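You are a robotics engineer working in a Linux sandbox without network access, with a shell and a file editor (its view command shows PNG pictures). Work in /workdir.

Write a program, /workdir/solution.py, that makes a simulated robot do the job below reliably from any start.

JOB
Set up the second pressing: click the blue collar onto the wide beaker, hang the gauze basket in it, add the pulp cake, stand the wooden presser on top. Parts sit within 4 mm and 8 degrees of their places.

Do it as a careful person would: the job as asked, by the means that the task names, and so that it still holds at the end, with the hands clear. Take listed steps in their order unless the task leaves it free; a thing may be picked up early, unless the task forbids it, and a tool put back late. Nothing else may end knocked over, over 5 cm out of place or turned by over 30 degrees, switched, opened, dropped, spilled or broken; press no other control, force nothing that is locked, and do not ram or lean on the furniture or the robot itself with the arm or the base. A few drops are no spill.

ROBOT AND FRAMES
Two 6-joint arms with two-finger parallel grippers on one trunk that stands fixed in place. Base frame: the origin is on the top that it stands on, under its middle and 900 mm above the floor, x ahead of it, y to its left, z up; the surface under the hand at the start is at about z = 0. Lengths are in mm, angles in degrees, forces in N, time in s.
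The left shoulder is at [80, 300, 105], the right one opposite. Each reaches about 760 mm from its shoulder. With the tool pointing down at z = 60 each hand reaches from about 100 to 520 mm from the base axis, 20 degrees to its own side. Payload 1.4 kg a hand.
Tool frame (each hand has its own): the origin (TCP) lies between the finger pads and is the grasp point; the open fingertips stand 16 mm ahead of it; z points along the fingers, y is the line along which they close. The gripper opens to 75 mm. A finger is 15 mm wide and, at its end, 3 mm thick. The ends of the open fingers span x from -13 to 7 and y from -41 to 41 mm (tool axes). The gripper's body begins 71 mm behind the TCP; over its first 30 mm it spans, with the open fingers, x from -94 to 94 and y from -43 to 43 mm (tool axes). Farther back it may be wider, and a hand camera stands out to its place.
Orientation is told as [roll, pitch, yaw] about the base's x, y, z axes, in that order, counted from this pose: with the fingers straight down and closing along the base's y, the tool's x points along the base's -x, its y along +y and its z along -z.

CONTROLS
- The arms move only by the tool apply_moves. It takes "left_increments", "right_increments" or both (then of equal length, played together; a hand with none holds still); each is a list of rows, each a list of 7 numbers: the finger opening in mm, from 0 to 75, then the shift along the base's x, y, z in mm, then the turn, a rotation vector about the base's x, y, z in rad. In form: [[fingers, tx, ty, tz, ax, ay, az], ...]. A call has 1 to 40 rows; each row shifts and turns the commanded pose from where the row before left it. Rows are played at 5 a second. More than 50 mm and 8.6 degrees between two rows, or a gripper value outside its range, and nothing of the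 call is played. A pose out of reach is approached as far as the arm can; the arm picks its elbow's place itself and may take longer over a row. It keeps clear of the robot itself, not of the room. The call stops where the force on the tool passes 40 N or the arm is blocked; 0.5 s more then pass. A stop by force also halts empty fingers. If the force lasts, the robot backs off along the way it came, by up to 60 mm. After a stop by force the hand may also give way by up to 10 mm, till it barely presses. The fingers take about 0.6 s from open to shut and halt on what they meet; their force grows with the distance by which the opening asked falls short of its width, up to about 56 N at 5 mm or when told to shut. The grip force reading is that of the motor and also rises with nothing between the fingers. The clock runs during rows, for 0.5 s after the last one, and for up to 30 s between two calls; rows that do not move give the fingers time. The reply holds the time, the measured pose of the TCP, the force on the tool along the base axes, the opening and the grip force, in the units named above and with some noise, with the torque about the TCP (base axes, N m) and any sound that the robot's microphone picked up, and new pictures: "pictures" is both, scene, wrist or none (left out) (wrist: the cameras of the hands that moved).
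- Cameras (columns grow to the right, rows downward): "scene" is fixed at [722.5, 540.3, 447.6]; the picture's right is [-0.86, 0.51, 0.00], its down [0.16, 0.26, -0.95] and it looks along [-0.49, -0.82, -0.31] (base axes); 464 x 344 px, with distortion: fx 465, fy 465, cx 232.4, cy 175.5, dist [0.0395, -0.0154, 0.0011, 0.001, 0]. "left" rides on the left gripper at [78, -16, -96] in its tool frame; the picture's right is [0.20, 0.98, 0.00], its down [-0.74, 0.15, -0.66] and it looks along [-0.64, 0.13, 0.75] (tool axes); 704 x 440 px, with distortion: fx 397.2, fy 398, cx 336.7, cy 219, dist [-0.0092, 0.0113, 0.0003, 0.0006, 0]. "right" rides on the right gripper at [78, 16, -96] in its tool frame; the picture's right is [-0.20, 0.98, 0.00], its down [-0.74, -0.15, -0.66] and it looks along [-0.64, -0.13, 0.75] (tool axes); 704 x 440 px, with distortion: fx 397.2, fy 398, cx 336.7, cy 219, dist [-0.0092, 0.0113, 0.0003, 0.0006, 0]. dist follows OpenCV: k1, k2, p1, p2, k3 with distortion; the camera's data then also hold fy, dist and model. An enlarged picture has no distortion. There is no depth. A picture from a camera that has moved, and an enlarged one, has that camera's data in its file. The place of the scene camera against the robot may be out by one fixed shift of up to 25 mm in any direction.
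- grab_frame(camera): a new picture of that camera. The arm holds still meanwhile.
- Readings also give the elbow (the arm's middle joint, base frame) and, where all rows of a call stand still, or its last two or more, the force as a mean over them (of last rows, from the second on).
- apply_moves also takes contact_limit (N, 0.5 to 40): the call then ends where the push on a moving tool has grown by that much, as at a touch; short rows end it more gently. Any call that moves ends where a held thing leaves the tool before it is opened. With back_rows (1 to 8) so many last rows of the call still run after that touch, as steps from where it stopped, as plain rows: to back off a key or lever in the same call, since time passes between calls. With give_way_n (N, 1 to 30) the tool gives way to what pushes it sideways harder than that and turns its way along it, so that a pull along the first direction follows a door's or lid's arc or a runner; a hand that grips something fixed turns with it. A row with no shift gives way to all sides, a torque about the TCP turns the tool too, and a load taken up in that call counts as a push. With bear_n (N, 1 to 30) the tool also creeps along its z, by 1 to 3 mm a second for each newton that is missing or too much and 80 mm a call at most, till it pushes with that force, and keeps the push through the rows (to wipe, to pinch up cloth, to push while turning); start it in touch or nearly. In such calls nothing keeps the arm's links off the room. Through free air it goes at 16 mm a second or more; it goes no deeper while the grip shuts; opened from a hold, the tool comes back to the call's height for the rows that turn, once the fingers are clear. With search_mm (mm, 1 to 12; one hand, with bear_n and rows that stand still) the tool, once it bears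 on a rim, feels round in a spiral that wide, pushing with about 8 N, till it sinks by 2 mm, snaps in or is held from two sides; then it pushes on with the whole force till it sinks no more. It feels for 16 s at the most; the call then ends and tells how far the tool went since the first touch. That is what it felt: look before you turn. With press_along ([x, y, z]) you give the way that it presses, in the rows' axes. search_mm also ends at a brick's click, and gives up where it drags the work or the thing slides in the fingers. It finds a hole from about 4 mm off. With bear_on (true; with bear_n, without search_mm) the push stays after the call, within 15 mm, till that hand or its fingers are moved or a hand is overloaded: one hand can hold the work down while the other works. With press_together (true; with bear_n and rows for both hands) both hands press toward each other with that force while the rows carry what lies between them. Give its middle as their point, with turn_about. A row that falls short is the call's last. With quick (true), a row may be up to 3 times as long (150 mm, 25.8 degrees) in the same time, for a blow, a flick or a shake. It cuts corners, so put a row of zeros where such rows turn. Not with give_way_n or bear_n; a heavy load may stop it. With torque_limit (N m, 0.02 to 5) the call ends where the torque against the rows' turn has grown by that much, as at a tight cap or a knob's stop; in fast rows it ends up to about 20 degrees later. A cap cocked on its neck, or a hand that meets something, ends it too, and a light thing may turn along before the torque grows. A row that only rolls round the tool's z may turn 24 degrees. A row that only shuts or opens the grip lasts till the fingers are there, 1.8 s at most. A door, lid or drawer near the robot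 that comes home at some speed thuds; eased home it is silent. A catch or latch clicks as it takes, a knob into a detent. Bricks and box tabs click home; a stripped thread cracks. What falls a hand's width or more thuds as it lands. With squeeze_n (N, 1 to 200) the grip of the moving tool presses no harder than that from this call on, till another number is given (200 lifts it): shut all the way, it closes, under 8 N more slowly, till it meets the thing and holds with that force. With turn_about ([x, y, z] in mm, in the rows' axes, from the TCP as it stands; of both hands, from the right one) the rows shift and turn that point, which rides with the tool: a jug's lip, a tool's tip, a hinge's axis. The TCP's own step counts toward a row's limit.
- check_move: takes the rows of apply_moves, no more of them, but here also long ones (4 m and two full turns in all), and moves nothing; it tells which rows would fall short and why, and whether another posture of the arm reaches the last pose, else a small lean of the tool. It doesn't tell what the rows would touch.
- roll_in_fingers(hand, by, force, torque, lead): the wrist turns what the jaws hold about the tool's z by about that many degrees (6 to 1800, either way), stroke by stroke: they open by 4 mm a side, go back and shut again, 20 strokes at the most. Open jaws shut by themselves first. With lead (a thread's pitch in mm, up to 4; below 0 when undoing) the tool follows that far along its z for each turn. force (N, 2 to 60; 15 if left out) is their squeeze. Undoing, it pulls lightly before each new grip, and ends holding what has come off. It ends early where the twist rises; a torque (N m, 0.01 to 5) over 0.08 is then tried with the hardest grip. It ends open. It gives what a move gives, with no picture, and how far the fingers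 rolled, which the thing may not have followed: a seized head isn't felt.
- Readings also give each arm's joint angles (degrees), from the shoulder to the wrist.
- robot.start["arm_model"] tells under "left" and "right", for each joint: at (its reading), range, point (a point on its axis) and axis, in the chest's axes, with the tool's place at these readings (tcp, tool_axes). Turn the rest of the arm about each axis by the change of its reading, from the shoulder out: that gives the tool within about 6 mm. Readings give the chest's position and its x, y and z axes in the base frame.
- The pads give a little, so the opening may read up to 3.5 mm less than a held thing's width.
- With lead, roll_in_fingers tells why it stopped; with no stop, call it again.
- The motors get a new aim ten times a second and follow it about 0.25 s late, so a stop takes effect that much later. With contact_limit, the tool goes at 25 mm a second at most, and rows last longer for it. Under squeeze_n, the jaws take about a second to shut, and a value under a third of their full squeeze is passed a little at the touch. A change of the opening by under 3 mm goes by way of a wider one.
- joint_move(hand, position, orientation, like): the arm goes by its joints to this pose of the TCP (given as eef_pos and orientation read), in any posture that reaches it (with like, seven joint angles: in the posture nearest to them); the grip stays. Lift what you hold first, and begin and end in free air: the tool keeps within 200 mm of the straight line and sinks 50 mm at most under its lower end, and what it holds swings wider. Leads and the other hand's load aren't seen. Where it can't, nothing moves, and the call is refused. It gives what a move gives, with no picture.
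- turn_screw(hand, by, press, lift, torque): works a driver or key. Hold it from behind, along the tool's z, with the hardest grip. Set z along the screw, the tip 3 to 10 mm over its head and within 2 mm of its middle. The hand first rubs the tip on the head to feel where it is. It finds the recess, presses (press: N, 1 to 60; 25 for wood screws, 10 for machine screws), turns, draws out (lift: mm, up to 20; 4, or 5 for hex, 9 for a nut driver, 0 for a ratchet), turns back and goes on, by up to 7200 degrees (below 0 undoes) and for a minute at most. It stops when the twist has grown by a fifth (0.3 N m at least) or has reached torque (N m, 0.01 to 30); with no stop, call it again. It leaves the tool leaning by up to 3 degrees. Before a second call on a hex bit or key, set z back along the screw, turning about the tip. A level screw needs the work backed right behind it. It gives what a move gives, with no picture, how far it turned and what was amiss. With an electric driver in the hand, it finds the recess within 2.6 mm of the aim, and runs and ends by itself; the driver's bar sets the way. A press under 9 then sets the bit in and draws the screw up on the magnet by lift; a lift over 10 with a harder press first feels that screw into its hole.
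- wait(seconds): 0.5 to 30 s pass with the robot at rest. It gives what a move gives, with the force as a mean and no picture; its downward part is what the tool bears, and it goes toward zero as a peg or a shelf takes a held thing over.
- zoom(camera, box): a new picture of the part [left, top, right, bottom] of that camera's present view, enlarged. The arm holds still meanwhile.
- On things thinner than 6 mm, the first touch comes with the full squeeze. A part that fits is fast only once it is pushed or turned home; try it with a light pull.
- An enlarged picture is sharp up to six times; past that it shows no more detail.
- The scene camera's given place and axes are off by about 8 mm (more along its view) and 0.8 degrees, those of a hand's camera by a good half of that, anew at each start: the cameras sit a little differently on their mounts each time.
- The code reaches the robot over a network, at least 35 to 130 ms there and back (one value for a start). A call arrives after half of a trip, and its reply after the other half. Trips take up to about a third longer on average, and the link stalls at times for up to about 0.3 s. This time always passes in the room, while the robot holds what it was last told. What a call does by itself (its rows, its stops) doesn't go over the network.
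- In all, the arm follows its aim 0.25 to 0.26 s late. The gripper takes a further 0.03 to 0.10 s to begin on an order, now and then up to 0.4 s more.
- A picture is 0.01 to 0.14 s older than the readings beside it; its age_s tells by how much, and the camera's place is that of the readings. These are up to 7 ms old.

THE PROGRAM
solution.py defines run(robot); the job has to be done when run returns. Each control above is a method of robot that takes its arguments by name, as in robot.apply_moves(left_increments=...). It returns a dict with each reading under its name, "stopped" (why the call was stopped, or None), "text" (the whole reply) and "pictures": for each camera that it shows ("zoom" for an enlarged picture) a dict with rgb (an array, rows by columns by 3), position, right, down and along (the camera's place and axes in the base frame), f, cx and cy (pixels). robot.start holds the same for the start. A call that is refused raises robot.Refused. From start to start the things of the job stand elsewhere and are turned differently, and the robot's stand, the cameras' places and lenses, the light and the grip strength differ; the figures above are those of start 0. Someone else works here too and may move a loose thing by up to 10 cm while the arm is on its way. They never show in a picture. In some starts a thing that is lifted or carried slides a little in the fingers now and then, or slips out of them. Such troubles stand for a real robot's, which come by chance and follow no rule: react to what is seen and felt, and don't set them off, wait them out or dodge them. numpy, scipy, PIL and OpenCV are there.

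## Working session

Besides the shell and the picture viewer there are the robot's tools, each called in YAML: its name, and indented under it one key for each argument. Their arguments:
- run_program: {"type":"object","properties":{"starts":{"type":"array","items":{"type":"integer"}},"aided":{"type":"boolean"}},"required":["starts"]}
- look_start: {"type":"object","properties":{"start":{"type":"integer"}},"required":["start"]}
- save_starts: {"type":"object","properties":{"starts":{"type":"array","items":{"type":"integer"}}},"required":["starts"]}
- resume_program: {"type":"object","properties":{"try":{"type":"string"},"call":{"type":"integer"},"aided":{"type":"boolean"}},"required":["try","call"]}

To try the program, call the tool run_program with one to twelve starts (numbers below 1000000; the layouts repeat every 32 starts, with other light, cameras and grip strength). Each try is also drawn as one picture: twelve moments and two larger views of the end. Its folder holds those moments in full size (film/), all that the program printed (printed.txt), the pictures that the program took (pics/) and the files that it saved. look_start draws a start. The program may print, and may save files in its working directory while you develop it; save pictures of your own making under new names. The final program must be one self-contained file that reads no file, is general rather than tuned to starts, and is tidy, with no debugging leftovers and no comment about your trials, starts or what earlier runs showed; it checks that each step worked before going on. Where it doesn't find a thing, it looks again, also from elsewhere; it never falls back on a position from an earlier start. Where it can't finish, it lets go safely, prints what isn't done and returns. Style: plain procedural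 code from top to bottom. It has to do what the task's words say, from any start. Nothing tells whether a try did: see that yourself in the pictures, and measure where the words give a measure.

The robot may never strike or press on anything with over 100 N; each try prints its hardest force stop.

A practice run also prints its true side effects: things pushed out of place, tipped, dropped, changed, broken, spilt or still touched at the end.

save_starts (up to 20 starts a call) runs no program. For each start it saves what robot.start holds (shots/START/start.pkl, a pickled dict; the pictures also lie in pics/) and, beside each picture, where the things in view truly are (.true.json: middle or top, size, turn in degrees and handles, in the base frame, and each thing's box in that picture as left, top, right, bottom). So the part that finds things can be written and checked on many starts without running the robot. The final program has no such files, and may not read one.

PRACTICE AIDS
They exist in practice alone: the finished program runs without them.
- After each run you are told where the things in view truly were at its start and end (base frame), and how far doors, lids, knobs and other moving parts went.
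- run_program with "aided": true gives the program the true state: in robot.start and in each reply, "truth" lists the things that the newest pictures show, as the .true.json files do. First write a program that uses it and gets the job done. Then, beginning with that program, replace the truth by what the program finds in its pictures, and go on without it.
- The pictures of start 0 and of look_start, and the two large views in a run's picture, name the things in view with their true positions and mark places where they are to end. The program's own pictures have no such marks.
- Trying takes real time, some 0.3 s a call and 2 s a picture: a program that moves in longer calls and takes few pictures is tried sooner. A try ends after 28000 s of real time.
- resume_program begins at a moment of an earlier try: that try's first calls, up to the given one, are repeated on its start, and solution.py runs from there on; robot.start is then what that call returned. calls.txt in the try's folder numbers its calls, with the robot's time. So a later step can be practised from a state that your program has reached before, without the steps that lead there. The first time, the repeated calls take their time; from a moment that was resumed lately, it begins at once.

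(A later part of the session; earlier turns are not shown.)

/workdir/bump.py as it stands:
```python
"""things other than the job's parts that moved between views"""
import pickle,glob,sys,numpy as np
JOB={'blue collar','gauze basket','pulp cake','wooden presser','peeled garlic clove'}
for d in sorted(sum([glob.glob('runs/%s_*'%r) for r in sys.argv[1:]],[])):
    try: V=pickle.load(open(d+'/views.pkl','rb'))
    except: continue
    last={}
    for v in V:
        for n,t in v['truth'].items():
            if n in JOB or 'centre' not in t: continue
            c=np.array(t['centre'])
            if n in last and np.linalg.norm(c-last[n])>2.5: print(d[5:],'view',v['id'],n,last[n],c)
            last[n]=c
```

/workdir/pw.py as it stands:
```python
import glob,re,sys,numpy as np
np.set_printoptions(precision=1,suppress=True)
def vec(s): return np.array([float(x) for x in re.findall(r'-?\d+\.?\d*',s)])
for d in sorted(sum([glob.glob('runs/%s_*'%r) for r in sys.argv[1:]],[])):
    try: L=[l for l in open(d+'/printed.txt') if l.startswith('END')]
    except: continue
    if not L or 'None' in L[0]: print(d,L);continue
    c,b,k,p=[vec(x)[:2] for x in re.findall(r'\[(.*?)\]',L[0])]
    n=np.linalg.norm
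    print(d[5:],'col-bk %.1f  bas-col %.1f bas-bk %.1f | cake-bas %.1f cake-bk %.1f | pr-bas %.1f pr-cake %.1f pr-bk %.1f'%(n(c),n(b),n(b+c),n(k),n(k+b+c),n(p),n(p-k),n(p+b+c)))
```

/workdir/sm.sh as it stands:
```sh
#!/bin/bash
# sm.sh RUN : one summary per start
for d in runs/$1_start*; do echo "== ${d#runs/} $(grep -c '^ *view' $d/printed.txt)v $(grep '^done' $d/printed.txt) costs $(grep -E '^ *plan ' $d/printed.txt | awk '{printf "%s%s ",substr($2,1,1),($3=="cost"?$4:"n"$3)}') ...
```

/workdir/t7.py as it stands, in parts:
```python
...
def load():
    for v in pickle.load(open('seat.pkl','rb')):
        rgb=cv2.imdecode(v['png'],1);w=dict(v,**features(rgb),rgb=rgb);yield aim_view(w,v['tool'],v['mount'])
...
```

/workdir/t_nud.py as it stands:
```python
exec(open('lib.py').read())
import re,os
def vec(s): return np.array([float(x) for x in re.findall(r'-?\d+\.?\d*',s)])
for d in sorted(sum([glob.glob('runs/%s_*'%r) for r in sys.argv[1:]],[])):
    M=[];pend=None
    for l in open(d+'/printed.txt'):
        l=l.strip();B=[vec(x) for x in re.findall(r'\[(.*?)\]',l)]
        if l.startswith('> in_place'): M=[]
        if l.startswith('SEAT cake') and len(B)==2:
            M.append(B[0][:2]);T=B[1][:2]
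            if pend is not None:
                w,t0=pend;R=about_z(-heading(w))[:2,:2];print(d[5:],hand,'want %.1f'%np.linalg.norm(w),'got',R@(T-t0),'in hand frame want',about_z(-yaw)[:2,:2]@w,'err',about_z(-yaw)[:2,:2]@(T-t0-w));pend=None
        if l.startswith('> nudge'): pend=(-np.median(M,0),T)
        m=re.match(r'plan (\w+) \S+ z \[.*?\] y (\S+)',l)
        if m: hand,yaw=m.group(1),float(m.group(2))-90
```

run_program:
  starts: [256,257,258,259,260,261,262,263]
  aided: true

```text
start 256: the program ran to its end; ended at 384 s after 227 calls; force stops 0; side effects: none; picture: runs/045_start256/film.png
truly, at the start (base frame, mm): wide steel beaker middle [228.0, -285.0, 40.0], turned -90.0 degrees; gauze basket middle [167.0, -464.0, 30.0], turned -86.0 degrees; pulp cake middle [378.0, -369.0, 15.0], turned -87.0 degrees; wooden presser middle [345.0, -255.0, 39.0], turned -90.0 degrees; blue collar middle [171.0, -91.0, 8.0], turned 166.0 degrees; mixer speed dial middle [524.0, -356.0, 89.0], turned to -0.0 degrees (shut 0.0, open 105.0); steel saucer middle [378.0, -369.0, 4.0], turned -87.0 degrees; teaspoon middle [500.0, 265.0, 7.0], turned -6.0 degrees; mixer reset button middle [590.0, -296.0, 86.0], slid to -0.0 (shut 0.0, open 3.0); square bowl middle [341.0, 117.0, 32.0], turned -78.0 degrees; square plate middle [296.0, 156.0, 8.0], turned -85.0 degrees; steel tumbler middle [344.0, -487.0, 53.0], turned -90.0 degrees; strainer middle [447.0, -94.0, 76.0], turned -139.0 degrees; mixer grinder middle [628.0, -402.0, 100.0], turned -132.0 degrees; mixer cord middle [497.0, -523.0, 18.0]; chilli paste bowl middle [235.0, 97.0, 18.0], turned -90.0 degrees
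truly, at the end (base frame, mm): wide steel beaker middle [228.0, -285.0, 40.0], turned -90.0 degrees; gauze basket middle [220.0, -320.0, 75.0], turned -101.0 degrees; wooden presser middle [227.0, -284.0, 114.0], turned 165.0 degrees; blue collar middle [227.0, -252.0, 78.0], turned 92.0 degrees; square plate middle [296.0, 156.0, 8.0], turned -85.0 degrees; steel saucer middle [378.0, -369.0, 4.0], turned -87.0 degrees; steel tumbler middle [344.0, -487.0, 53.0], turned -90.0 degrees; square bowl middle [341.0, 117.0, 32.0], turned -78.0 degrees; chilli paste bowl middle [235.0, 97.0, 18.0], turned -90.0 degrees; mixer speed dial middle [524.0, -356.0, 89.0], turned to -0.0 degrees (shut 0.0, open 105.0); strainer middle [447.0, -94.0, 76.0], turned -139.0 degrees; mixer reset button middle [590.0, -296.0, 86.0], slid to -0.0 (shut 0.0, open 3.0); mixer coupler middle [628.0, -402.0, 184.0], turned to -0.0 degrees (shut 0.0, open 360.0); mixer cord middle [497.0, -523.0, 18.0]; coconut pulp middle [511.0, -40.0, 67.0]; peeled garlic clove middle [210.0, -628.0, 8.0]
truly, parts that move: mixer speed dial turns from 0 (shut) to 105 (open) degrees: -0 at the start, -0 to -0 on the way, -0 at the end; mixer reset button slides from 0 (shut) to 3 (open) mm: -0 at the start, -0 to -0 on the way, -0 at the end; mixer coupler turns from 0 (shut) to 360 (open) degrees: -0 at the start, -0 to -0 on the way, -0 at the end; kitchen scale tare button slides from 0 (shut) to 2 (open) mm: -0 at the start, -0 to -0 on the way, -0 at the end

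start 257: the program ran to its end; ended at 449 s after 283 calls; force stops 0; side effects: none; picture: runs/045_start257/film.png
truly, at the start (base frame, mm): wide steel beaker middle [228.0, 15.0, 40.0], turned -90.0 degrees; gauze basket middle [188.0, -163.0, 30.0], turned -84.0 degrees; pulp cake middle [396.0, -77.0, 15.0], turned -93.0 degrees; wooden presser middle [345.0, 45.0, 39.0], turned -90.0 degrees; blue collar middle [245.0, 198.0, 8.0], turned -88.0 degrees; strainer middle [446.0, 206.0, 76.0], turned -139.0 degrees; coconut pulp middle [511.0, 260.0, 67.0]; steel tumbler middle [344.0, -187.0, 53.0], turned -90.0 degrees; steel pot middle [513.0, 261.0, 50.0], turned -90.0 degrees; mixer cord middle [497.0, -223.0, 18.0]; square bowl middle [341.0, 417.0, 32.0], turned -78.0 degrees; kitchen scale tare button middle [545.0, -364.0, 19.0], slid to -0.0 (shut 0.0, open 2.0); garlic bowl middle [220.0, -330.0, 12.0], turned -90.0 degrees; chilli paste bowl middle [235.0, 397.0, 18.0], turned -90.0 degrees; square plate middle [296.0, 456.0, 8.0], turned -85.0 degrees; steel saucer middle [396.0, -77.0, 4.0], turned -93.0 degrees
truly, at the end (base frame, mm): wide steel beaker middle [228.0, 15.0, 40.0], turned -90.0 degrees; gauze basket middle [203.0, -13.0, 75.0], turned -132.0 degrees; pulp cake middle [227.0, 13.0, 62.0], turned -152.0 degrees; wooden presser middle [226.0, 12.0, 114.0], turned -136.0 degrees; blue collar middle [246.0, -12.0, 78.0], turned -55.0 degrees; garlic bowl middle [220.0, -330.0, 12.0], turned -90.0 degrees; steel tumbler middle [344.0, -187.0, 53.0], turned -90.0 degrees; chilli paste bowl middle [235.0, 397.0, 18.0], turned -90.0 degrees; square bowl middle [341.0, 417.0, 32.0], turned -78.0 degrees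; socket switch middle [182.0, -580.0, 209.0], turned to 8.0 degrees (shut -8.0, open 8.0); strainer middle [446.0, 206.0, 76.0], turned -139.0 degrees; square plate middle [296.0, 456.0, 8.0], turned -85.0 degrees; coconut pulp middle [511.0, 260.0, 67.0]; steel pot middle [513.0, 261.0, 50.0], turned -90.0 degrees; mixer cord middle [497.0, -223.0, 18.0]; steel saucer middle [396.0, -77.0, 4.0], turned -93.0 degrees
truly, parts that move: kitchen scale tare button slides from 0 (shut) to 2 (open) mm: -0 at the start, -0 to -0 on the way, -0 at the end; mixer speed dial turns from 0 (shut) to 105 (open) degrees: -0 at the start, -0 to -0 on the way, -0 at the end; top right counter unit drawer slides from 0 (shut) to 475 (open) mm: 0 at the start, 0 to 0 on the way, 0 at the end; socket switch turns from -8 (shut) to 8 (open) degrees: 8 at the start, 8 to 8 on the way, 8 at the end; mixer reset button slides from 0 (shut) to 3 (open) mm: -0 at the start, -0 to -0 on the way, -0 at the end

start 258: the program ran to its end; ended at 431 s after 262 calls; force stops 0; side effects: none; picture: runs/045_start258/film.png
truly, at the start (base frame, mm): wide steel beaker middle [228.0, 15.0, 40.0], turned -90.0 degrees; gauze basket middle [200.0, -159.0, 30.0], turned -93.0 degrees; pulp cake middle [394.0, -64.0, 15.0], turned -94.0 degrees; wooden presser middle [345.0, 45.0, 39.0], turned -90.0 degrees; blue collar middle [195.0, 201.0, 8.0], turned -92.0 degrees; strainer middle [446.0, 206.0, 76.0], turned -140.0 degrees; coconut pulp middle [512.0, 259.0, 67.0]; steel tumbler middle [344.0, -187.0, 53.0], turned -90.0 degrees; steel pot middle [512.0, 261.0, 50.0], turned -90.0 degrees; mixer cord middle [497.0, -223.0, 18.0]; square bowl middle [341.0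, 417.0, 32.0], turned -78.0 degrees; kitchen scale tare button middle [545.0, -364.0, 19.0], slid to -0.0 (shut 0.0, open 2.0); garlic bowl middle [220.0, -330.0, 12.0], turned -90.0 degrees; chilli paste bowl middle [235.0, 397.0, 18.0], turned -90.0 degrees; square plate middle [296.0, 456.0, 8.0], turned -85.0 degrees; steel saucer middle [394.0, -64.0, 4.0], turned -94.0 degrees
truly, at the end (base frame, mm): wide steel beaker middle [228.0, 15.0, 40.0], turned -90.0 degrees; gauze basket middle [216.0, -18.0, 75.0], turned -109.0 degrees; pulp cake middle [230.0, 14.0, 62.0], turned -154.0 degrees; wooden presser middle [228.0, 15.0, 114.0], turned -136.0 degrees; blue collar middle [245.0, -13.0, 78.0], turned -59.0 degrees; chilli paste bowl middle [235.0, 397.0, 18.0], turned -90.0 degrees; garlic bowl middle [220.0, -330.0, 12.0], turned -90.0 degrees; steel tumbler middle [344.0, -187.0, 53.0], turned -90.0 degrees; square bowl middle [341.0, 417.0, 32.0], turned -78.0 degrees; strainer middle [446.0, 206.0, 76.0], turned -140.0 degrees; socket switch middle [182.0, -580.0, 209.0], turned to 8.0 degrees (shut -8.0, open 8.0); square plate middle [296.0, 456.0, 8.0], turned -85.0 degrees; coconut pulp middle [512.0, 259.0, 67.0]; steel pot middle [512.0, 261.0, 50.0], turned -90.0 degrees; mixer cord middle [497.0, -223.0, 18.0]; steel saucer middle [394.0, -64.0, 4.0], turned -94.0 degrees
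truly, parts that move: kitchen scale tare button slides from 0 (shut) to 2 (open) mm: -0 at the start, -0 to -0 on the way, -0 at the end; mixer speed dial turns from 0 (shut) to 105 (open) degrees: -0 at the start, -0 to -0 on the way, -0 at the end; mixer coupler turns from 0 (shut) to 360 (open) degrees: -0 at the start, -0 to -0 on the way, -0 at the end; top right counter unit drawer slides from 0 (shut) to 475 (open) mm: 0 at the start, 0 to 0 on the way, 0 at the end; mixer reset button slides from 0 (shut) to 3 (open) mm: -0 at the start, -0 to -0 on the way, -0 at the end; socket switch turns from -8 (shut) to 8 (open) degrees: 8 at the start, 8 to 8 on the way, 8 at the end

start 259: the program ran to its end; ended at 334 s after 203 calls; force stops 0; side effects: none; picture: runs/045_start259/film.png
truly, at the start (base frame, mm): wide steel beaker middle [228.0, 65.0, 40.0], turned -90.0 degrees; gauze basket middle [189.0, -119.0, 30.0], turned -93.0 degrees; pulp cake middle [361.0, -11.0, 15.0], turned -85.0 degrees; wooden presser middle [345.0, 95.0, 39.0], turned -90.0 degrees; blue collar middle [237.0, 260.0, 8.0], turned 165.0 degrees; strainer middle [447.0, 257.0, 76.0], turned -139.0 degrees; coconut pulp middle [511.0, 310.0, 67.0]; steel pot middle [513.0, 311.0, 50.0], turned -90.0 degrees; kitchen scale tare button middle [545.0, -314.0, 19.0], slid to -0.0 (shut 0.0, open 2.0); steel tumbler middle [344.0, -137.0, 53.0], turned -90.0 degrees; mixer cord middle [497.0, -173.0, 18.0]; square bowl middle [341.0, 467.0, 32.0], turned -78.0 degrees; garlic bowl middle [220.0, -280.0, 12.0], turned -90.0 degrees; chilli paste bowl middle [235.0, 447.0, 18.0], turned -90.0 degrees; kitchen scale middle [600.0, -400.0, 9.0], turned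 180.0 degrees; square plate middle [296.0, 506.0, 8.0], turned -85.0 degrees
truly, at the end (base frame, mm): wide steel beaker middle [228.0, 65.0, 40.0], turned -90.0 degrees; gauze basket middle [215.0, 31.0, 75.0], turned -110.0 degrees; wooden presser middle [227.0, 64.0, 114.0], turned -90.0 degrees; blue collar middle [204.0, 87.0, 78.0], turned 138.0 degrees; mixer plug middle [260.0, -523.0, 210.0], turned -180.0 degrees; socket switch middle [182.0, -530.0, 209.0], turned to 8.0 degrees (shut -8.0, open 8.0); garlic bowl middle [220.0, -280.0, 12.0], turned -90.0 degrees; steel tumbler middle [344.0, -137.0, 53.0], turned -90.0 degrees; strainer middle [447.0, 257.0, 76.0], turned -139.0 degrees; chilli paste bowl middle [235.0, 447.0, 18.0], turned -90.0 degrees; square bowl middle [341.0, 467.0, 32.0], turned -78.0 degrees; coconut pulp middle [511.0, 310.0, 67.0]; square plate middle [296.0, 506.0, 8.0], turned -85.0 degrees; steel pot middle [513.0, 311.0, 50.0], turned -90.0 degrees; mixer cord middle [497.0, -173.0, 18.0]; kitchen scale tare button middle [545.0, -314.0, 19.0], slid to -0.0 (shut 0.0, open 2.0)
truly, parts that move: kitchen scale tare button slides from 0 (shut) to 2 (open) mm: -0 at the start, -0 to -0 on the way, -0 at the end; mixer reset button slides from 0 (shut) to 3 (open) mm: -0 at the start, -0 to -0 on the way, -0 at the end; mixer speed dial turns from 0 (shut) to 105 (open) degrees: -0 at the start, -0 to -0 on the way, -0 at the end; socket switch turns from -8 (shut) to 8 (open) degrees: 8 at the start, 8 to 8 on the way, 8 at the end

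start 260: the program ran to its end; ended at 476 s after 305 calls; force stops 0; side effects: none; picture: runs/045_start260/film.png
truly, at the start (base frame, mm): wide steel beaker middle [228.0, -35.0, 40.0], turned -90.0 degrees; gauze basket middle [211.0, -201.0, 30.0], turned -98.0 degrees; pulp cake middle [376.0, -122.0, 15.0], turned -86.0 degrees; wooden presser middle [345.0, -5.0, 39.0], turned -90.0 degrees; blue collar middle [209.0, 135.0, 8.0], turned 167.0 degrees; steel tumbler middle [344.0, -237.0, 53.0], turned -90.0 degrees; square bowl middle [341.0, 367.0, 32.0], turned -78.0 degrees; strainer middle [448.0, 156.0, 76.0], turned -139.0 degrees; mixer cord middle [497.0, -273.0, 18.0]; coconut pulp middle [512.0, 209.0, 67.0]; steel pot middle [513.0, 211.0, 50.0], turned -90.0 degrees; square plate middle [296.0, 406.0, 8.0], turned -85.0 degrees; chilli paste bowl middle [235.0, 347.0, 18.0], turned -90.0 degrees; steel saucer middle [376.0, -122.0, 4.0], turned -86.0 degrees; garlic bowl middle [220.0, -380.0, 12.0], turned -90.0 degrees; mixer speed dial middle [524.0, -106.0, 89.0], turned to -0.0 degrees (shut 0.0, open 105.0)
truly, at the end (base frame, mm): wide steel beaker middle [228.0, -35.0, 40.0], turned -90.0 degrees; gauze basket middle [204.0, -60.0, 75.0], turned -135.0 degrees; pulp cake middle [231.0, -35.0, 62.0], turned -45.0 degrees; wooden presser middle [229.0, -35.0, 114.0], turned -135.0 degrees; blue collar middle [203.0, -14.0, 78.0], turned 139.0 degrees; steel tumbler middle [344.0, -237.0, 53.0], turned -90.0 degrees; chilli paste bowl middle [235.0, 347.0, 18.0], turned -90.0 degrees; square bowl middle [341.0, 367.0, 32.0], turned -78.0 degrees; peeled garlic clove middle [230.0, -381.0, 8.0]; garlic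 bowl middle [220.0, -380.0, 12.0], turned -90.0 degrees; peeled garlic clove middle [210.0, -378.0, 8.0]; square plate middle [296.0, 406.0, 8.0], turned -85.0 degrees; strainer middle [448.0, 156.0, 76.0], turned -139.0 degrees; steel saucer middle [376.0, -122.0, 4.0], turned -86.0 degrees; coconut pulp middle [512.0, 209.0, 67.0]; mixer cord middle [497.0, -273.0, 18.0]
truly, parts that move: mixer speed dial turns from 0 (shut) to 105 (open) degrees: -0 at the start, -0 to -0 on the way, -0 at the end; socket switch turns from -8 (shut) to 8 (open) degrees: 8 at the start, 8 to 8 on the way, 8 at the end; mixer reset button slides from 0 (shut) to 3 (open) mm: -0 at the start, -0 to -0 on the way, -0 at the end; kitchen scale tare button slides from 0 (shut) to 2 (open) mm: -0 at the start, -0 to -0 on the way, -0 at the end; mixer coupler turns from 0 (shut) to 360 (open) degrees: -0 at the start, -0 to -0 on the way, -0 at the end

start 261: the program ran to its end; ended at 462 s after 265 calls; force stops 0; side effects: none; picture: runs/045_start261/film.png
truly, at the start (base frame, mm): wide steel beaker middle [228.0, 15.0, 40.0], turned -90.0 degrees; gauze basket middle [193.0, -161.0, 30.0], turned -67.0 degrees; pulp cake middle [374.0, -67.0, 15.0], turned -83.0 degrees; wooden presser middle [345.0, 45.0, 39.0], turned -90.0 degrees; blue collar middle [243.0, 238.0, 8.0], turned 8.0 degrees; strainer middle [446.0, 206.0, 76.0], turned -140.0 degrees; coconut pulp middle [512.0, 260.0, 67.0]; steel tumbler middle [344.0, -187.0, 53.0], turned -90.0 degrees; steel pot middle [513.0, 261.0, 50.0], turned -90.0 degrees; mixer cord middle [497.0, -223.0, 18.0]; square bowl middle [341.0, 417.0, 32.0], turned -78.0 degrees; kitchen scale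 tare button middle [545.0, -364.0, 19.0], slid to -0.0 (shut 0.0, open 2.0); garlic bowl middle [220.0, -330.0, 12.0], turned -90.0 degrees; chilli paste bowl middle [235.0, 397.0, 18.0], turned -90.0 degrees; square plate middle [296.0, 456.0, 8.0], turned -85.0 degrees; steel saucer middle [374.0, -67.0, 4.0], turned -83.0 degrees
truly, at the end (base frame, mm): wide steel beaker middle [228.0, 15.0, 40.0], turned -90.0 degrees; gauze basket middle [211.0, -18.0, 75.0], turned -116.0 degrees; pulp cake middle [228.0, 15.0, 62.0], turned -158.0 degrees; wooden presser middle [227.0, 16.0, 114.0], turned -135.0 degrees; blue collar middle [241.0, -15.0, 78.0], turned -66.0 degrees; garlic bowl middle [220.0, -330.0, 12.0], turned -90.0 degrees; steel tumbler middle [344.0, -187.0, 53.0], turned -90.0 degrees; chilli paste bowl middle [235.0, 397.0, 18.0], turned -90.0 degrees; mixer plug middle [260.0, -573.0, 210.0], turned -180.0 degrees; square bowl middle [341.0, 417.0, 32.0], turned -78.0 degrees; strainer middle [446.0, 206.0, 76.0], turned -140.0 degrees; square plate middle [296.0, 456.0, 8.0], turned -85.0 degrees; coconut pulp middle [512.0, 260.0, 67.0]; steel pot middle [513.0, 261.0, 50.0], turned -90.0 degrees; mixer cord middle [497.0, -223.0, 18.0]; steel saucer middle [374.0, -67.0, 4.0], turned -83.0 degrees
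truly, parts that move: kitchen scale tare button slides from 0 (shut) to 2 (open) mm: -0 at the start, -0 to -0 on the way, -0 at the end; mixer reset button slides from 0 (shut) to 3 (open) mm: -0 at the start, -0 to -0 on the way, -0 at the end; socket switch turns from -8 (shut) to 8 (open) degrees: 8 at the start, 8 to 8 on the way, 8 at the end; mixer speed dial turns from 0 (shut) to 105 (open) degrees: -0 at the start, -0 to -0 on the way, -0 at the end; mixer coupler turns from 0 (shut) to 360 (open) degrees: -0 at the start, -0 to -0 on the way, -0 at the end

start 262: the program ran to its end; ended at 352 s after 209 calls; force stops 0; side effects: none; picture: runs/045_start262/film.png
truly, at the start (base frame, mm): wide steel beaker middle [228.0, 15.0, 40.0], turned -90.0 degrees; gauze basket middle [207.0, -183.0, 30.0], turned -85.0 degrees; pulp cake middle [353.0, -82.0, 15.0], turned -95.0 degrees; wooden presser middle [345.0, 45.0, 39.0], turned -90.0 degrees; blue collar middle [269.0, 209.0, 8.0], turned 79.0 degrees; strainer middle [445.0, 206.0, 76.0], turned -140.0 degrees; coconut pulp middle [510.0, 259.0, 67.0]; steel tumbler middle [344.0, -187.0, 53.0], turned -90.0 degrees; steel pot middle [513.0, 261.0, 50.0], turned -90.0 degrees; mixer cord middle [497.0, -223.0, 18.0]; square bowl middle [341.0, 417.0, 32.0], turned -78.0 degrees; kitchen scale tare button middle [545.0, -364.0, 19.0], slid to -0.0 (shut 0.0, open 2.0); garlic bowl middle [220.0, -330.0, 12.0], turned -90.0 degrees; chilli paste bowl middle [235.0, 397.0, 18.0], turned -90.0 degrees; square plate middle [296.0, 456.0, 8.0], turned -85.0 degrees; steel saucer middle [353.0, -82.0, 4.0], turned -95.0 degrees
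truly, at the end (base frame, mm): wide steel beaker middle [228.0, 15.0, 40.0], turned -90.0 degrees; gauze basket middle [204.0, -12.0, 75.0], turned -133.0 degrees; pulp cake middle [229.0, 15.0, 62.0], turned -68.0 degrees; wooden presser middle [228.0, 15.0, 114.0], turned -135.0 degrees; blue collar middle [228.0, 48.0, 78.0], turned 90.0 degrees; peeled garlic clove middle [230.0, -331.0, 8.0]; garlic bowl middle [220.0, -330.0, 12.0], turned -90.0 degrees; peeled garlic clove middle [210.0, -328.0, 8.0]; steel tumbler middle [344.0, -187.0, 53.0], turned -90.0 degrees; chilli paste bowl middle [235.0, 397.0, 18.0], turned -90.0 degrees; mixer plug middle [260.0, -573.0, 210.0], turned -180.0 degrees; square bowl middle [341.0, 417.0, 32.0], turned -78.0 degrees; strainer middle [445.0, 206.0, 76.0], turned -140.0 degrees; square plate middle [296.0, 456.0, 8.0], turned -85.0 degrees; coconut pulp middle [510.0, 259.0, 67.0]; steel pot middle [513.0, 261.0, 50.0], turned -90.0 degrees
truly, parts that move: kitchen scale tare button slides from 0 (shut) to 2 (open) mm: -0 at the start, -0 to -0 on the way, -0 at the end; mixer reset button slides from 0 (shut) to 3 (open) mm: -0 at the start, -0 to -0 on the way, -0 at the end; mixer speed dial turns from 0 (shut) to 105 (open) degrees: -0 at the start, -0 to -0 on the way, -0 at the end; mixer coupler turns from 0 (shut) to 360 (open) degrees: -0 at the start, -0 to -0 on the way, -0 at the end

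start 263: the program ran to its end; ended at 542 s after 333 calls; force stops 0; side effects: none; picture: runs/045_start263/film.png
truly, at the start (base frame, mm): wide steel beaker middle [228.0, 15.0, 40.0], turned -90.0 degrees; gauze basket middle [202.0, -175.0, 30.0], turned -99.0 degrees; pulp cake middle [355.0, -60.0, 15.0], turned -89.0 degrees; wooden presser middle [345.0, 45.0, 39.0], turned -90.0 degrees; blue collar middle [269.0, 219.0, 8.0], turned -12.0 degrees; strainer middle [445.0, 206.0, 76.0], turned -140.0 degrees; coconut pulp middle [510.0, 259.0, 67.0]; steel tumbler middle [344.0, -187.0, 53.0], turned -90.0 degrees; steel pot middle [513.0, 261.0, 50.0], turned -90.0 degrees; mixer cord middle [497.0, -223.0, 18.0]; square bowl middle [341.0, 417.0, 32.0], turned -78.0 degrees; kitchen scale tare button middle [545.0, -364.0, 19.0], slid to -0.0 (shut 0.0, open 2.0); peeled garlic clove middle [230.0, -331.0, 8.0]; garlic bowl middle [220.0, -330.0, 12.0], turned -90.0 degrees; peeled garlic clove middle [210.0, -328.0, 8.0]; square plate middle [296.0, 456.0, 8.0], turned -85.0 degrees
truly, at the end (base frame, mm): wide steel beaker middle [228.0, 15.0, 40.0], turned -90.0 degrees; gauze basket middle [225.0, -21.0, 75.0], turned -93.0 degrees; pulp cake middle [229.0, 15.0, 62.0], turned -163.0 degrees; wooden presser middle [229.0, 14.0, 114.0], turned -131.0 degrees; blue collar middle [200.0, -2.0, 78.0], turned -150.0 degrees; peeled garlic clove middle [230.0, -331.0, 8.0]; garlic bowl middle [220.0, -330.0, 12.0], turned -90.0 degrees; peeled garlic clove middle [210.0, -328.0, 8.0]; steel tumbler middle [345.0, -188.0, 53.0], turned -91.0 degrees; chilli paste bowl middle [235.0, 397.0, 18.0], turned -90.0 degrees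; mixer plug middle [260.0, -573.0, 210.0], turned -180.0 degrees; socket switch middle [182.0, -580.0, 209.0], turned to 8.0 degrees (shut -8.0, open 8.0); strainer middle [445.0, 206.0, 76.0], turned -140.0 degrees; square plate middle [296.0, 456.0, 8.0], turned -85.0 degrees; coconut pulp middle [510.0, 259.0, 67.0]; steel pot middle [513.0, 261.0, 50.0], turned -90.0 degrees
truly, parts that move: kitchen scale tare button slides from 0 (shut) to 2 (open) mm: -0 at the start, -0 to -0 on the way, -0 at the end; mixer reset button slides from 0 (shut) to 3 (open) mm: -0 at the start, -0 to -0 on the way, -0 at the end; mixer speed dial turns from 0 (shut) to 105 (open) degrees: -0 at the start, -0 to -0 on the way, -0 at the end; socket switch turns from -8 (shut) to 8 (open) degrees: 8 at the start, 8 to 8 on the way, 8 at the end
```

```bash
cd /workdir && ./sm.sh 045 | grep -v "^END" && python3 pw.py 045; python3 bump.py 045; python3 t_nud.py 045; grep -c "^clutter.*pot" runs/045_*/printed.txt | tr '\n' ' '
```

```text
== 045_start256 30v done 1001 cpu 76 MB 357 costs r3.6 r3.1 r13.5 r10.2 r12.6 
Trying the collar again: the collar isn't under the hand.
== 045_start257 35v done 1113 cpu 78 MB 367 costs l6.6 r3.8 r11.3 ln1.14 ln1.18 r14.7 
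== 045_start258 35v done 1140 cpu 77 MB 360 costs l28.8 r4.4 r9.1 ln1.3 r15.6 
== 045_start259 25v done 862 cpu 71 MB 355 costs l4.4 r2.9 r12.9 l16.5 
== 045_start260 37v done 1180 cpu 78 MB 359 costs l11.6 r1.8 r5.3 rn0.86 rn0.82 r13.7 
== 045_start261 35v done 1134 cpu 82 MB 348 costs l18.4 l15.6 r3.6 r11.8 ln1.21 r17.4 
Trying the collar again: the collar isn't under the hand.
== 045_start262 26v done 957 cpu 72 MB 365 costs l27.2 r3.3 r12.0 r14.6 
== 045_start263 46v done 1364 cpu 88 MB 347 costs l11.9 r2.9 r3.7 r14.2 rn1.47 ln1.33 ln1.21 r15.0 
Trying the basket again: stopped in row 10 (right hand): the held thing left the tool.
Trying the cake again: the basket isn't under the hand.
045_start256 col-bk 0.5  bas-col 1.6 bas-bk 1.3 | cake-bas 1.7 cake-bk 1.0 | pr-bas 1.2 pr-cake 1.0 pr-bk 1.5
045_start257 col-bk 0.7  bas-col 1.3 bas-bk 2.0 | cake-bas 0.4 cake-bk 2.2 | pr-bas 1.6 pr-cake 1.4 pr-bk 3.6
045_start258 col-bk 0.3  bas-col 1.0 bas-bk 0.7 | cake-bas 2.9 cake-bk 2.2 | pr-bas 0.7 pr-cake 2.2 pr-bk 0.0
045_start259 col-bk 0.4  bas-col 1.3 bas-bk 1.0 | cake-bas 1.0 cake-bk 1.0 | pr-bas 0.4 pr-cake 1.0 pr-bk 1.3
045_start260 col-bk 0.6  bas-col 1.6 bas-bk 1.1 | cake-bas 1.9 cake-bk 3.0 | pr-bas 0.1 pr-cake 2.0 pr-bk 1.0
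045_start261 col-bk 0.4  bas-col 1.4 bas-bk 1.8 | cake-bas 1.8 cake-bk 0.0 | pr-bas 2.1 pr-cake 1.4 pr-bk 1.4
045_start262 col-bk 0.5  bas-col 1.5 bas-bk 1.0 | cake-bas 1.3 cake-bk 1.0 | pr-bas 1.0 pr-cake 1.0 pr-bk 0.0
045_start263 col-bk 0.8  bas-col 1.3 bas-bk 1.3 | cake-bas 2.2 cake-bk 0.9 | pr-bas 2.2 pr-cake 1.0 pr-bk 1.4
045_start257 left want 2.3 got [4.3 1.3] in hand frame want [0.8 2.2] err [-0.5  2.3]
045_start257 left want 2.0 got [3.6 0.5] in hand frame want [ 0.6 -1.9] err [ 0.9 -1.4]
045_start258 left want 4.3 got [ 3. -2.] in hand frame want [-3.7  2.2] err [2.1 1.1]
045_start260 right want 8.3 got [6.  0.9] in hand frame want [-1.8  8.1] err [-0.3 -2.4]
045_start260 right want 2.2 got [ 1.4 -0. ] in hand frame want [0.5 2.1] err [-0.1 -0.8]
045_start261 left want 2.1 got [ 3.6 -0.3] in hand frame want [-1.1  1.8] err [-0.5  1.5]
045_start263 right want 12.5 got [0. 0.] in hand frame want [12.4 -0.9] err [-12.4   0.9]
045_start263 left want 11.3 got [8.9 1. ] in hand frame want [-5.2 10. ] err [ 0.2 -2.6]
045_start263 left want 2.1 got [ 2. -1.] in hand frame want [-0.8  2. ] err [1.  0.3]
runs/045_start256/printed.txt:1 runs/045_start257/printed.txt:1 runs/045_start258/printed.txt:1 runs/045_start259/printed.txt:1 runs/045_start260/printed.txt:1 runs/045_start261/printed.txt:1 runs/045_start262/printed.txt:1 runs/045_start263/printed.txt:1 
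```

```bash
cd /workdir && awk '/do_step cake/{f=1} /do_step presser/{f=0} f' runs/045_start263/printed.txt | grep -v "^$" | cut -c1-170 | awk '/> put/{f=1} f' | grep -v "fit cake" | head -60
```

```text
  > put t 862
          H 150 rel [-3.9 -7.5 79. ] t 321.5 z 154 inhand [-1.7  1.2 12.9] tilt 4 open 51.3
    MISS 150 [-0.6 -0.2  0.8 -1.6 -1.  -0.4] F [1.1, 1.9, 0.9]
            H 151 rel [-0.9 -3.5 78. ] t 322.5 z 153 inhand [-2.6  1.6 13.1] tilt 5 open 51.3
            H 152 rel [-0.9 -3.5 78. ] t 323.3 z 153 inhand [-2.4  1.2 12.5] tilt 5 open 51.3
      view 32 call 152 tcp [223.6   4.3 152.6] open 51.3 F [0.3, 1.1, 1.0] 13.4 cake [226.  11. 127.] t5
        fit basket seen 0.64 sup 0.66 [227.1  10.6  40.8] tilt [0.1 0.1] moved [ 2.1  3.5 -4.2] err [ 0.3 -3.9 -4.2]
        fit basket seen 0.64 sup 0.66 [227.1  10.6  40.8] tilt [0.1 0.1] moved [ 2.1  3.5 -4.2] err [ 0.3 -3.8 -4.2]
        fit basket seen 0.64 sup 0.65 [227.1  10.6  40.7] tilt [0.1 0.1] moved [ 2.1  3.5 -4.3] err [ 0.3 -3.8 -4.3]
            H 153 rel [ 3.1 -1.5 63. ] t 324.6 z 138 inhand [-3.2  1.2 12.6] tilt 5 open 51.3
            H 154 rel [ 3.1 -0.5 63. ] t 325.4 z 139 inhand [-2.7  1.3 12.8] tilt 5 open 51.3
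      view 33 call 154 tcp [227.1   7.  138.7] open 51.3 F [0.7, -0.1, 1.4] 12.8 cake [230.  14. 112.] t5
        fit basket seen 0.64 sup 0.58 [227.1  11.   40.9] tilt [0.  0.1] moved [ 2.1  3.8 -4.1] err [ 0.2 -3.5 -4.1]
        fit basket seen 0.65 sup 0.66 [227.2  11.2  41.2] tilt [0.1 0.1] moved [ 2.1  4.1 -3.8] err [ 0.3 -3.2 -3.8]
        fit basket seen 0.65 sup 0.64 [227.2  11.3  41.2] tilt [0.1 0.1] moved [ 2.2  4.2 -3.8] err [ 0.4 -3.1 -3.8]
    LINE cake True err [-1.9 -0.   3.4] pre [ 2.6  4.9 -0.4]
            H 155 rel [ 1.1  1.5 60. ] t 326.7 z 136 inhand [-3.2  2.6 12.8] tilt 4 open 51.3
            H 156 rel [ 1.1  0.5 57. ] t 327.7 z 132 inhand [-2.8  1.5 13. ] tilt 4 open 51.3
            H 157 rel [ 1.1  1.5 55. ] t 328.6 z 131 inhand [-2.9  2.6 12.9] tilt 4 open 51.3
            H 158 rel [ 1.1  0.5 53. ] t 329.6 z 128 inhand [-3.   1.5 13.2] tilt 4 open 51.3
            H 159 rel [ 1.1  0.5 48. ] t 330.6 z 124 inhand [-3.4  2.1 12.9] tilt 4 open 51.3
            H 160 rel [ 2.1  1.5 46. ] t 331.6 z 122 inhand [-3.6  1.4 13. ] tilt 4 open 51.3
            H 161 rel [ 2.1  1.5 41. ] t 332.5 z 117 inhand [-4.4  2.1 13.4] tilt 4 open 51.3
            H 162 rel [ 2.1  1.5 38. ] t 333.5 z 114 inhand [-3.9  1.4 13.4] tilt 5 open 51.3
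            H 163 rel [ 2.1  1.5 34. ] t 334.5 z 109 inhand [-3.8  1.4 13.9] tilt 4 open 51.3
      relax [ -2.5   1.3 -13.2] F [0.4, -1.0, 0.9]
            H 164 rel [ 2.1  0.5 38. ] t 335.5 z 113 inhand [-3.2  0.9 13.4] tilt 4 open 51.3
    LOWER cake True rel [ 2.1  0.5 38. ] est [ 0.  -0.  40.8]
          H 165 rel [-3.9 -9.5  0. ] t 337.2 z 112 inhand [21.6  3.9 45.4] tilt 0 open 56.6
  > in_place cake t 917
      REBASE [0.2 2.3 5.5]
      view 34 call 169 tcp [261.4 -15.  191.6] open 0.3 F [-2.4, -3.1, -3.0] 22.3 cake [223.   5.  49.] t0
        fit basket seen 0.86 sup 0.55 [227.    8.8  40.8] tilt [0.2 0.1] moved [ 1.9  1.7 -4.2] err [ 0.1 -5.7 -4.2]
        fit basket seen 0.86 sup 0.54 [227.    8.8  40.8] tilt [0.2 0.1] moved [ 1.9  1.7 -4.2] err [ 0.1 -5.7 -4.2]
        fit basket seen 0.86 sup 0.56 [227.    8.8  40.8] tilt [0.2 0.1] moved [ 2.   1.7 -4.2] err [ 0.1 -5.7 -4.2]
    SEAT cake [ -7.  -10.4  -0.8   0.    0. ] true [-3.9 -9.5  0. ] 0
      view 35 call 171 tcp [258.5  49.7 202.9] open 0.3 F [-0.2, -4.5, -2.5] 22.1 cake [223.   5.  49.] t0
        fit basket seen 1.0 sup 0.58 [229.8   9.   43.1] tilt [0.1 0.1] moved [ 2.8  0.2 -1.9] err [ 3.  -5.4 -1.9]
        fit basket seen 1.0 sup 0.58 [229.8   9.   43.1] tilt [0.1 0.1] moved [ 2.8  0.2 -1.9] err [ 3.  -5.4 -1.9]
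        fit basket seen 1.0 sup 0.58 [229.8   9.   43.1] tilt [0.1 0.1] moved [ 2.8  0.2 -1.9] err [ 2.9 -5.4 -1.9]
    SEAT cake [ -7.  -10.3  -0.   -0.   -0. ] true [-3.9 -9.5  0. ] 0
      view 36 call 173 tcp [281.3  37.5 167.8] open 0.3 F [-0.2, -5.7, -1.5] 22.9 cake [223.   5.  49.] t0
        fit basket seen 1.0 sup 0.51 [228.9   9.2  44. ] tilt [0.  0.1] moved [-0.9  0.1 -1. ] err [ 2.1 -5.3 -1. ]
        fit basket seen 1.0 sup 0.51 [228.9   9.2  44. ] tilt [0.  0.1] moved [-0.9  0.1 -1. ] err [ 2.1 -5.3 -1. ]
        fit basket seen 1.0 sup 0.52 [228.9   9.2  44. ] tilt [0.  0.1] moved [-0.9  0.2 -1. ] err [ 2.1 -5.3 -1. ]
    SEAT cake [ -7. -10.  -0.   0.  -0.] true [-3.9 -9.5  0. ] 0
  < in_place False
  > nudge t 943
    > plan_touch cake t 957
    plan right 1.47 z [  7.4  12.8 -55.1] y 150.0 [ 61.4   7.7 104.5  48.3  89.3   1.5]
    view 37 call 178 tcp [224.   -2.9 133.7] open 0.3 F [2.6, 3.9, 1.8] 22.5 cake [223.   5.  49.] t0
      fit basket seen 0.93 sup 0.27 [228.4  10.1  44.1] tilt [0.  0.1] moved [-0.5  0.9 -0.9] err [ 1.5 -4.4 -0.9]
      fit basket seen 0.94 sup 0.49 [227.3  11.2  41.9] tilt [0.  0.1] moved [-1.6  2.  -3.1] err [ 0.4 -3.3 -3.1]
      fit basket seen 0.94 sup 0.46 [227.3  11.2  41.8] tilt [0.  0.1] moved [-1.6  2.  -3.2] err [ 0.4 -3.3 -3.2]
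Trying the cake again: the basket isn't under the hand.
  > in_place cake t 972
      view 38 call 181 tcp [246.7  33.7 173.5] open 0.3 F [-3.1, -3.1, -3.5] 22.6 cake [223.   5.  49.] t0
        fit basket seen 0.61 sup 0.27 [227.5  10.1  43.3] tilt [-0.  0.] moved [-1.4  0.9 -1.7] err [ 0.7 -4.4 -1.7]
        fit basket seen 0.59 sup 0.7 [224.8  10.6  41.4] tilt [-0.   0.1] moved [-4.1  1.4 -3.6] err [-2.  -3.9 -3.6]
        fit basket seen 0.59 sup 0.7 [224.8  10.6  41.4] tilt [-0.   0.1] moved [-4.1  1.4 -3.6] err [-2.  -3.8 -3.6]
```

```bash
cd /workdir && awk '/do_step basket/{f=1} /do_step cake/{f=0} f' runs/045_start263/printed.txt | grep -v "^$" | cut -c1-170 | awk '/STOPPED/{f=1} f' | grep -v "^ *H 1[01]" | head -40; grep "^errors" runs/045_start263/printed.txt; python3 - <<'E'
exec(open('/workdir/lib.py').read())
for f in sorted(glob.glob('/workdir/runs/045_start263/cp_*'),key=lambda f:int(f[:-4].split('_')[-1])):
    cell,T=pickle.load(open(f,'rb'));print(f.split('/')[-1],cell.arms[1].errors,len(cell.sightings))
E
```

```text
    STOPPED 80 stopped in row 10 (right hand): the held thing left the tool; the commanded pose is now the measured one [-0.2, -0.3, -0.6]
Trying the basket again: stopped in row 10 (right hand): the held thing left the tool; the commanded pose is now the measured one.
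          H 81 rel [  77.3 -128.8  -56. ] t 191.6 z 189 inhand [ 25.9 -57.6 157.4] tilt 7 open 0.0
  > find basket t 592
    > sight basket t 598
      view 19 call 84 tcp [ 198.9 -225.6  140.7] open 0.0 F [0.0, -0.4, 1.3] 39.2 basket [ 305.5 -114.6  -11. ] t7
        fit basket seen 0.8 sup 0.69 [ 304.8 -114.3   -5. ] tilt [ 1.1 -2.4] moved [ 4.9  7.7 -5. ] err [-0.7  0.3  6. ]
      view 20 call 86 tcp [ 119.  -164.5  169.6] open 0.0 F [1.8, -0.4, -2.0] 38.7 basket [ 305.5 -114.6  -11. ] t7
        fit basket seen 1.0 sup 0.86 [ 304.9 -113.     0.4] tilt [-2.8 -5.1] moved [2.4 3.9 0.4] err [-0.6  1.6 11.4]
        fit basket seen 1.0 sup 0.87 [ 303.8 -113.5    0.9] tilt [-2.6 -5. ] moved [13.8  9.3 -7.5] err [-1.7  1.1 11.9]
      view 21 call 88 tcp [ 288.8 -160.7  151.2] open 0.0 F [-4.0, -0.2, -1.5] 39.2 basket [ 305.5 -114.6  -11. ] t7
        fit basket seen 0.88 sup 0.63 [ 302.8 -113.2    0.9] tilt [-1.2 -5.5] moved [0.5 5.6 0.9] err [-2.7  1.4 11.9]
        fit basket seen 0.87 sup 0.66 [ 304.  -112.4    0.7] tilt [-2.9 -6.5] moved [ 4.2  7.8 -3.8] err [-1.4  2.2 11.7]
  > plan_transfer basket t 638
  plan right cost 3.7 side 1.0 pitch 22.0 pick_yaw 60.0 put_yaw 60.0
  > pick t 643
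    > sight collar t 643
      view 22 call 91 tcp [270.5 -72.7 175.6] open 25.8 F [-0.9, -3.1, -1.0] 0.0 basket [ 305.5 -114.6  -11. ] t7
        fit collar seen 1.0 sup 0.81 [226.9   8.5  67.3] tilt [1.9 2.5] moved [ 0.4 -1.8  1.6] err [-1.2 -5.7 -2.7]
        fit collar seen 1.0 sup 0.81 [226.9   8.5  67.4] tilt [1.9 2.5] moved [ 1.2  2.  -2.6] err [-1.2 -5.8 -2.6]
    > sight basket t 653
      view 23 call 93 tcp [ 266.4 -137.   152. ] open 25.8 F [2.8, 1.0, 2.5] 0.1 basket [ 305.5 -114.6  -11. ] t7
        fit basket seen 0.89 sup 0.81 [ 303.3 -115.6    0.2] tilt [-0.9 -4.3] moved [1.2 3.4 0.2] err [-2.2 -1.  11.2]
        fit basket seen 0.89 sup 0.81 [ 303.3 -115.6    0.2] tilt [-0.9 -4.3] moved [ 4.5  4.8 -3.6] err [-2.2 -1.  11.2]
    view 24 call 96 tcp [ 266.3 -102.2   91.1] open 25.8 F [-0.1, 0.1, 2.2] 0.0 basket [ 305.5 -114.6  -11. ] t7
      fit basket seen 0.95 sup 0.29 [ 304.5 -117.6   -0.9] tilt [-0.4 -0.3] moved [ 2.4  0.1 -0.9] err [-1.  -3.  10.1]
      fit basket seen 0.94 sup 0.91 [ 305.8 -117.7    1.1] tilt [-0.9 -2.7] moved [3.8 0.  1.1] err [ 0.4 -3.1 12.1]
    SWERVE [-20.8  12.    0. ]
  > put t 703
      view 25 call 108 tcp [189.8  22.3 172. ] open 3.1 F [1.4, 3.6, 1.9] 26.1 basket [223.9   8.5 101. ] t6
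        fit basket seen 0.77 sup 0.92 [227.    8.1 109. ] tilt [-2.6 -0.5] moved [ 0.8  2.2 -0.2] err [ 3.2 -0.3  8. ]
        fit collar seen 0.28 sup 0.64 [227.7  10.4  69.2] tilt [ 0. -0.] moved [ 0.7  1.9 -0.8] err [-0.5 -3.9 -0.8]
        fit collar seen 0.28 sup 0.64 [227.7  10.4  69.2] tilt [ 0. -0.] moved [ 0.7  1.9 -0.8] err [-0.5 -3.9 -0.8]
        fit collar seen 0.28 sup 0.64 [227.7  10.4  69.2] tilt [ 0. -0.] moved [ 0.7  1.9 -0.8] err [-0.5 -3.9 -0.8]
      view 26 call 110 tcp [192.6  27.  165.4] open 3.1 F [-2.9, -4.0, -4.0] 26.3 basket [225.2  12.5  96. ] t4
        fit basket seen 0.77 sup 0.9 [226.7  12.9 100.6] tilt [ 0.2 -0.5] moved [-0. -0. -0.] err [1.5 0.4 4.6]
        fit collar seen 0.27 sup 0.62 [227.1  11.2  68.4] tilt [ 0. -0.] moved [ 0.2  2.7 -1.6] err [-1.  -3.  -1.6]
        fit collar seen 0.27 sup 0.62 [227.1  11.2  68.4] tilt [ 0. -0.] moved [ 0.2  2.7 -1.6] err [-1.  -3.  -1.6]
        fit collar seen 0.27 sup 0.62 [227.1  11.2  68.4] tilt [ 0. -0.] moved [ 0.2  2.7 -1.6] err [-1.  -3.  -1.6]
    LINE basket True err [2.5 3.4 6.2] pre [2.7 6.2 4.6]
errors [ 0.   0.4 -0.7  0.6 -0.9 -3.2 -0.2  0.   0.1  0.6  0.7 -1.3] [ 0.5  0.7 -0.6  1.1  1.   1.4  0.1 -0.5  0.   0.4 -0.7 -1.1]
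cp_collar_24.pkl [ 0.5  0.7 -0.6  1.1  1.   1.4  0.1 -0.5  0.   0.4 -0.7 -1.1] 17
cp_collar_61.pkl [ 0.5  0.7 -0.6  1.1  1.   1.4  0.  -0.5  0.   0.4 -0.8 -1. ] 20
cp_basket_63.pkl [ 0.5  0.7 -0.6  1.1  1.   1.4  0.  -0.5  0.   0.4 -0.8 -1. ] 20
cp_basket_80.pkl [ 0.6  0.7 -0.6  1.   1.2  1.5 -0.1 -0.4 -0.   0.3 -0.8 -0.4] 22
cp_basket_128.pkl [ 0.9  2.9  0.1  0.8  1.9  0.8 -0.5  1.  -0.1  0.3 -1.5 -1.4] 22
cp_cake_132.pkl [ 0.9  2.9  0.1  0.8  1.9  0.8 -0.5  1.  -0.1  0.3 -1.5 -1.4] 22
cp_cake_167.pkl [ 0.8  2.8  0.   1.   1.7  0.7 -0.4  0.7 -0.   0.4 -1.  -1.2] 24
cp_cake_178.pkl [ 0.8  2.8  0.   1.   1.7  0.7 -0.4  0.7 -0.   0.4 -1.  -1.2] 24
cp_cake_212.pkl [ 0.8  2.8  0.   1.   1.7  0.7 -0.4  0.7 -0.   0.4 -1.  -1.2] 24
cp_cake_241.pkl [ 0.8  2.8  0.   1.   1.7  0.7 -0.4  0.7 -0.   0.4 -1.  -1.2] 24
cp_presser_246.pkl [ 0.8  2.8  0.   1.   1.7  0.7 -0.4  0.7 -0.   0.4 -1.  -1.2] 24
cp_presser_283.pkl [ 0.9  2.1  0.2  0.9  1.5  0.9 -0.3  0.2 -0.   0.4 -0.2 -0.9] 26
cp_presser_289.pkl [ 0.9  2.1  0.2  0.9  1.5  0.9 -0.3  0.2 -0.   0.4 -0.2 -0.9] 26
```

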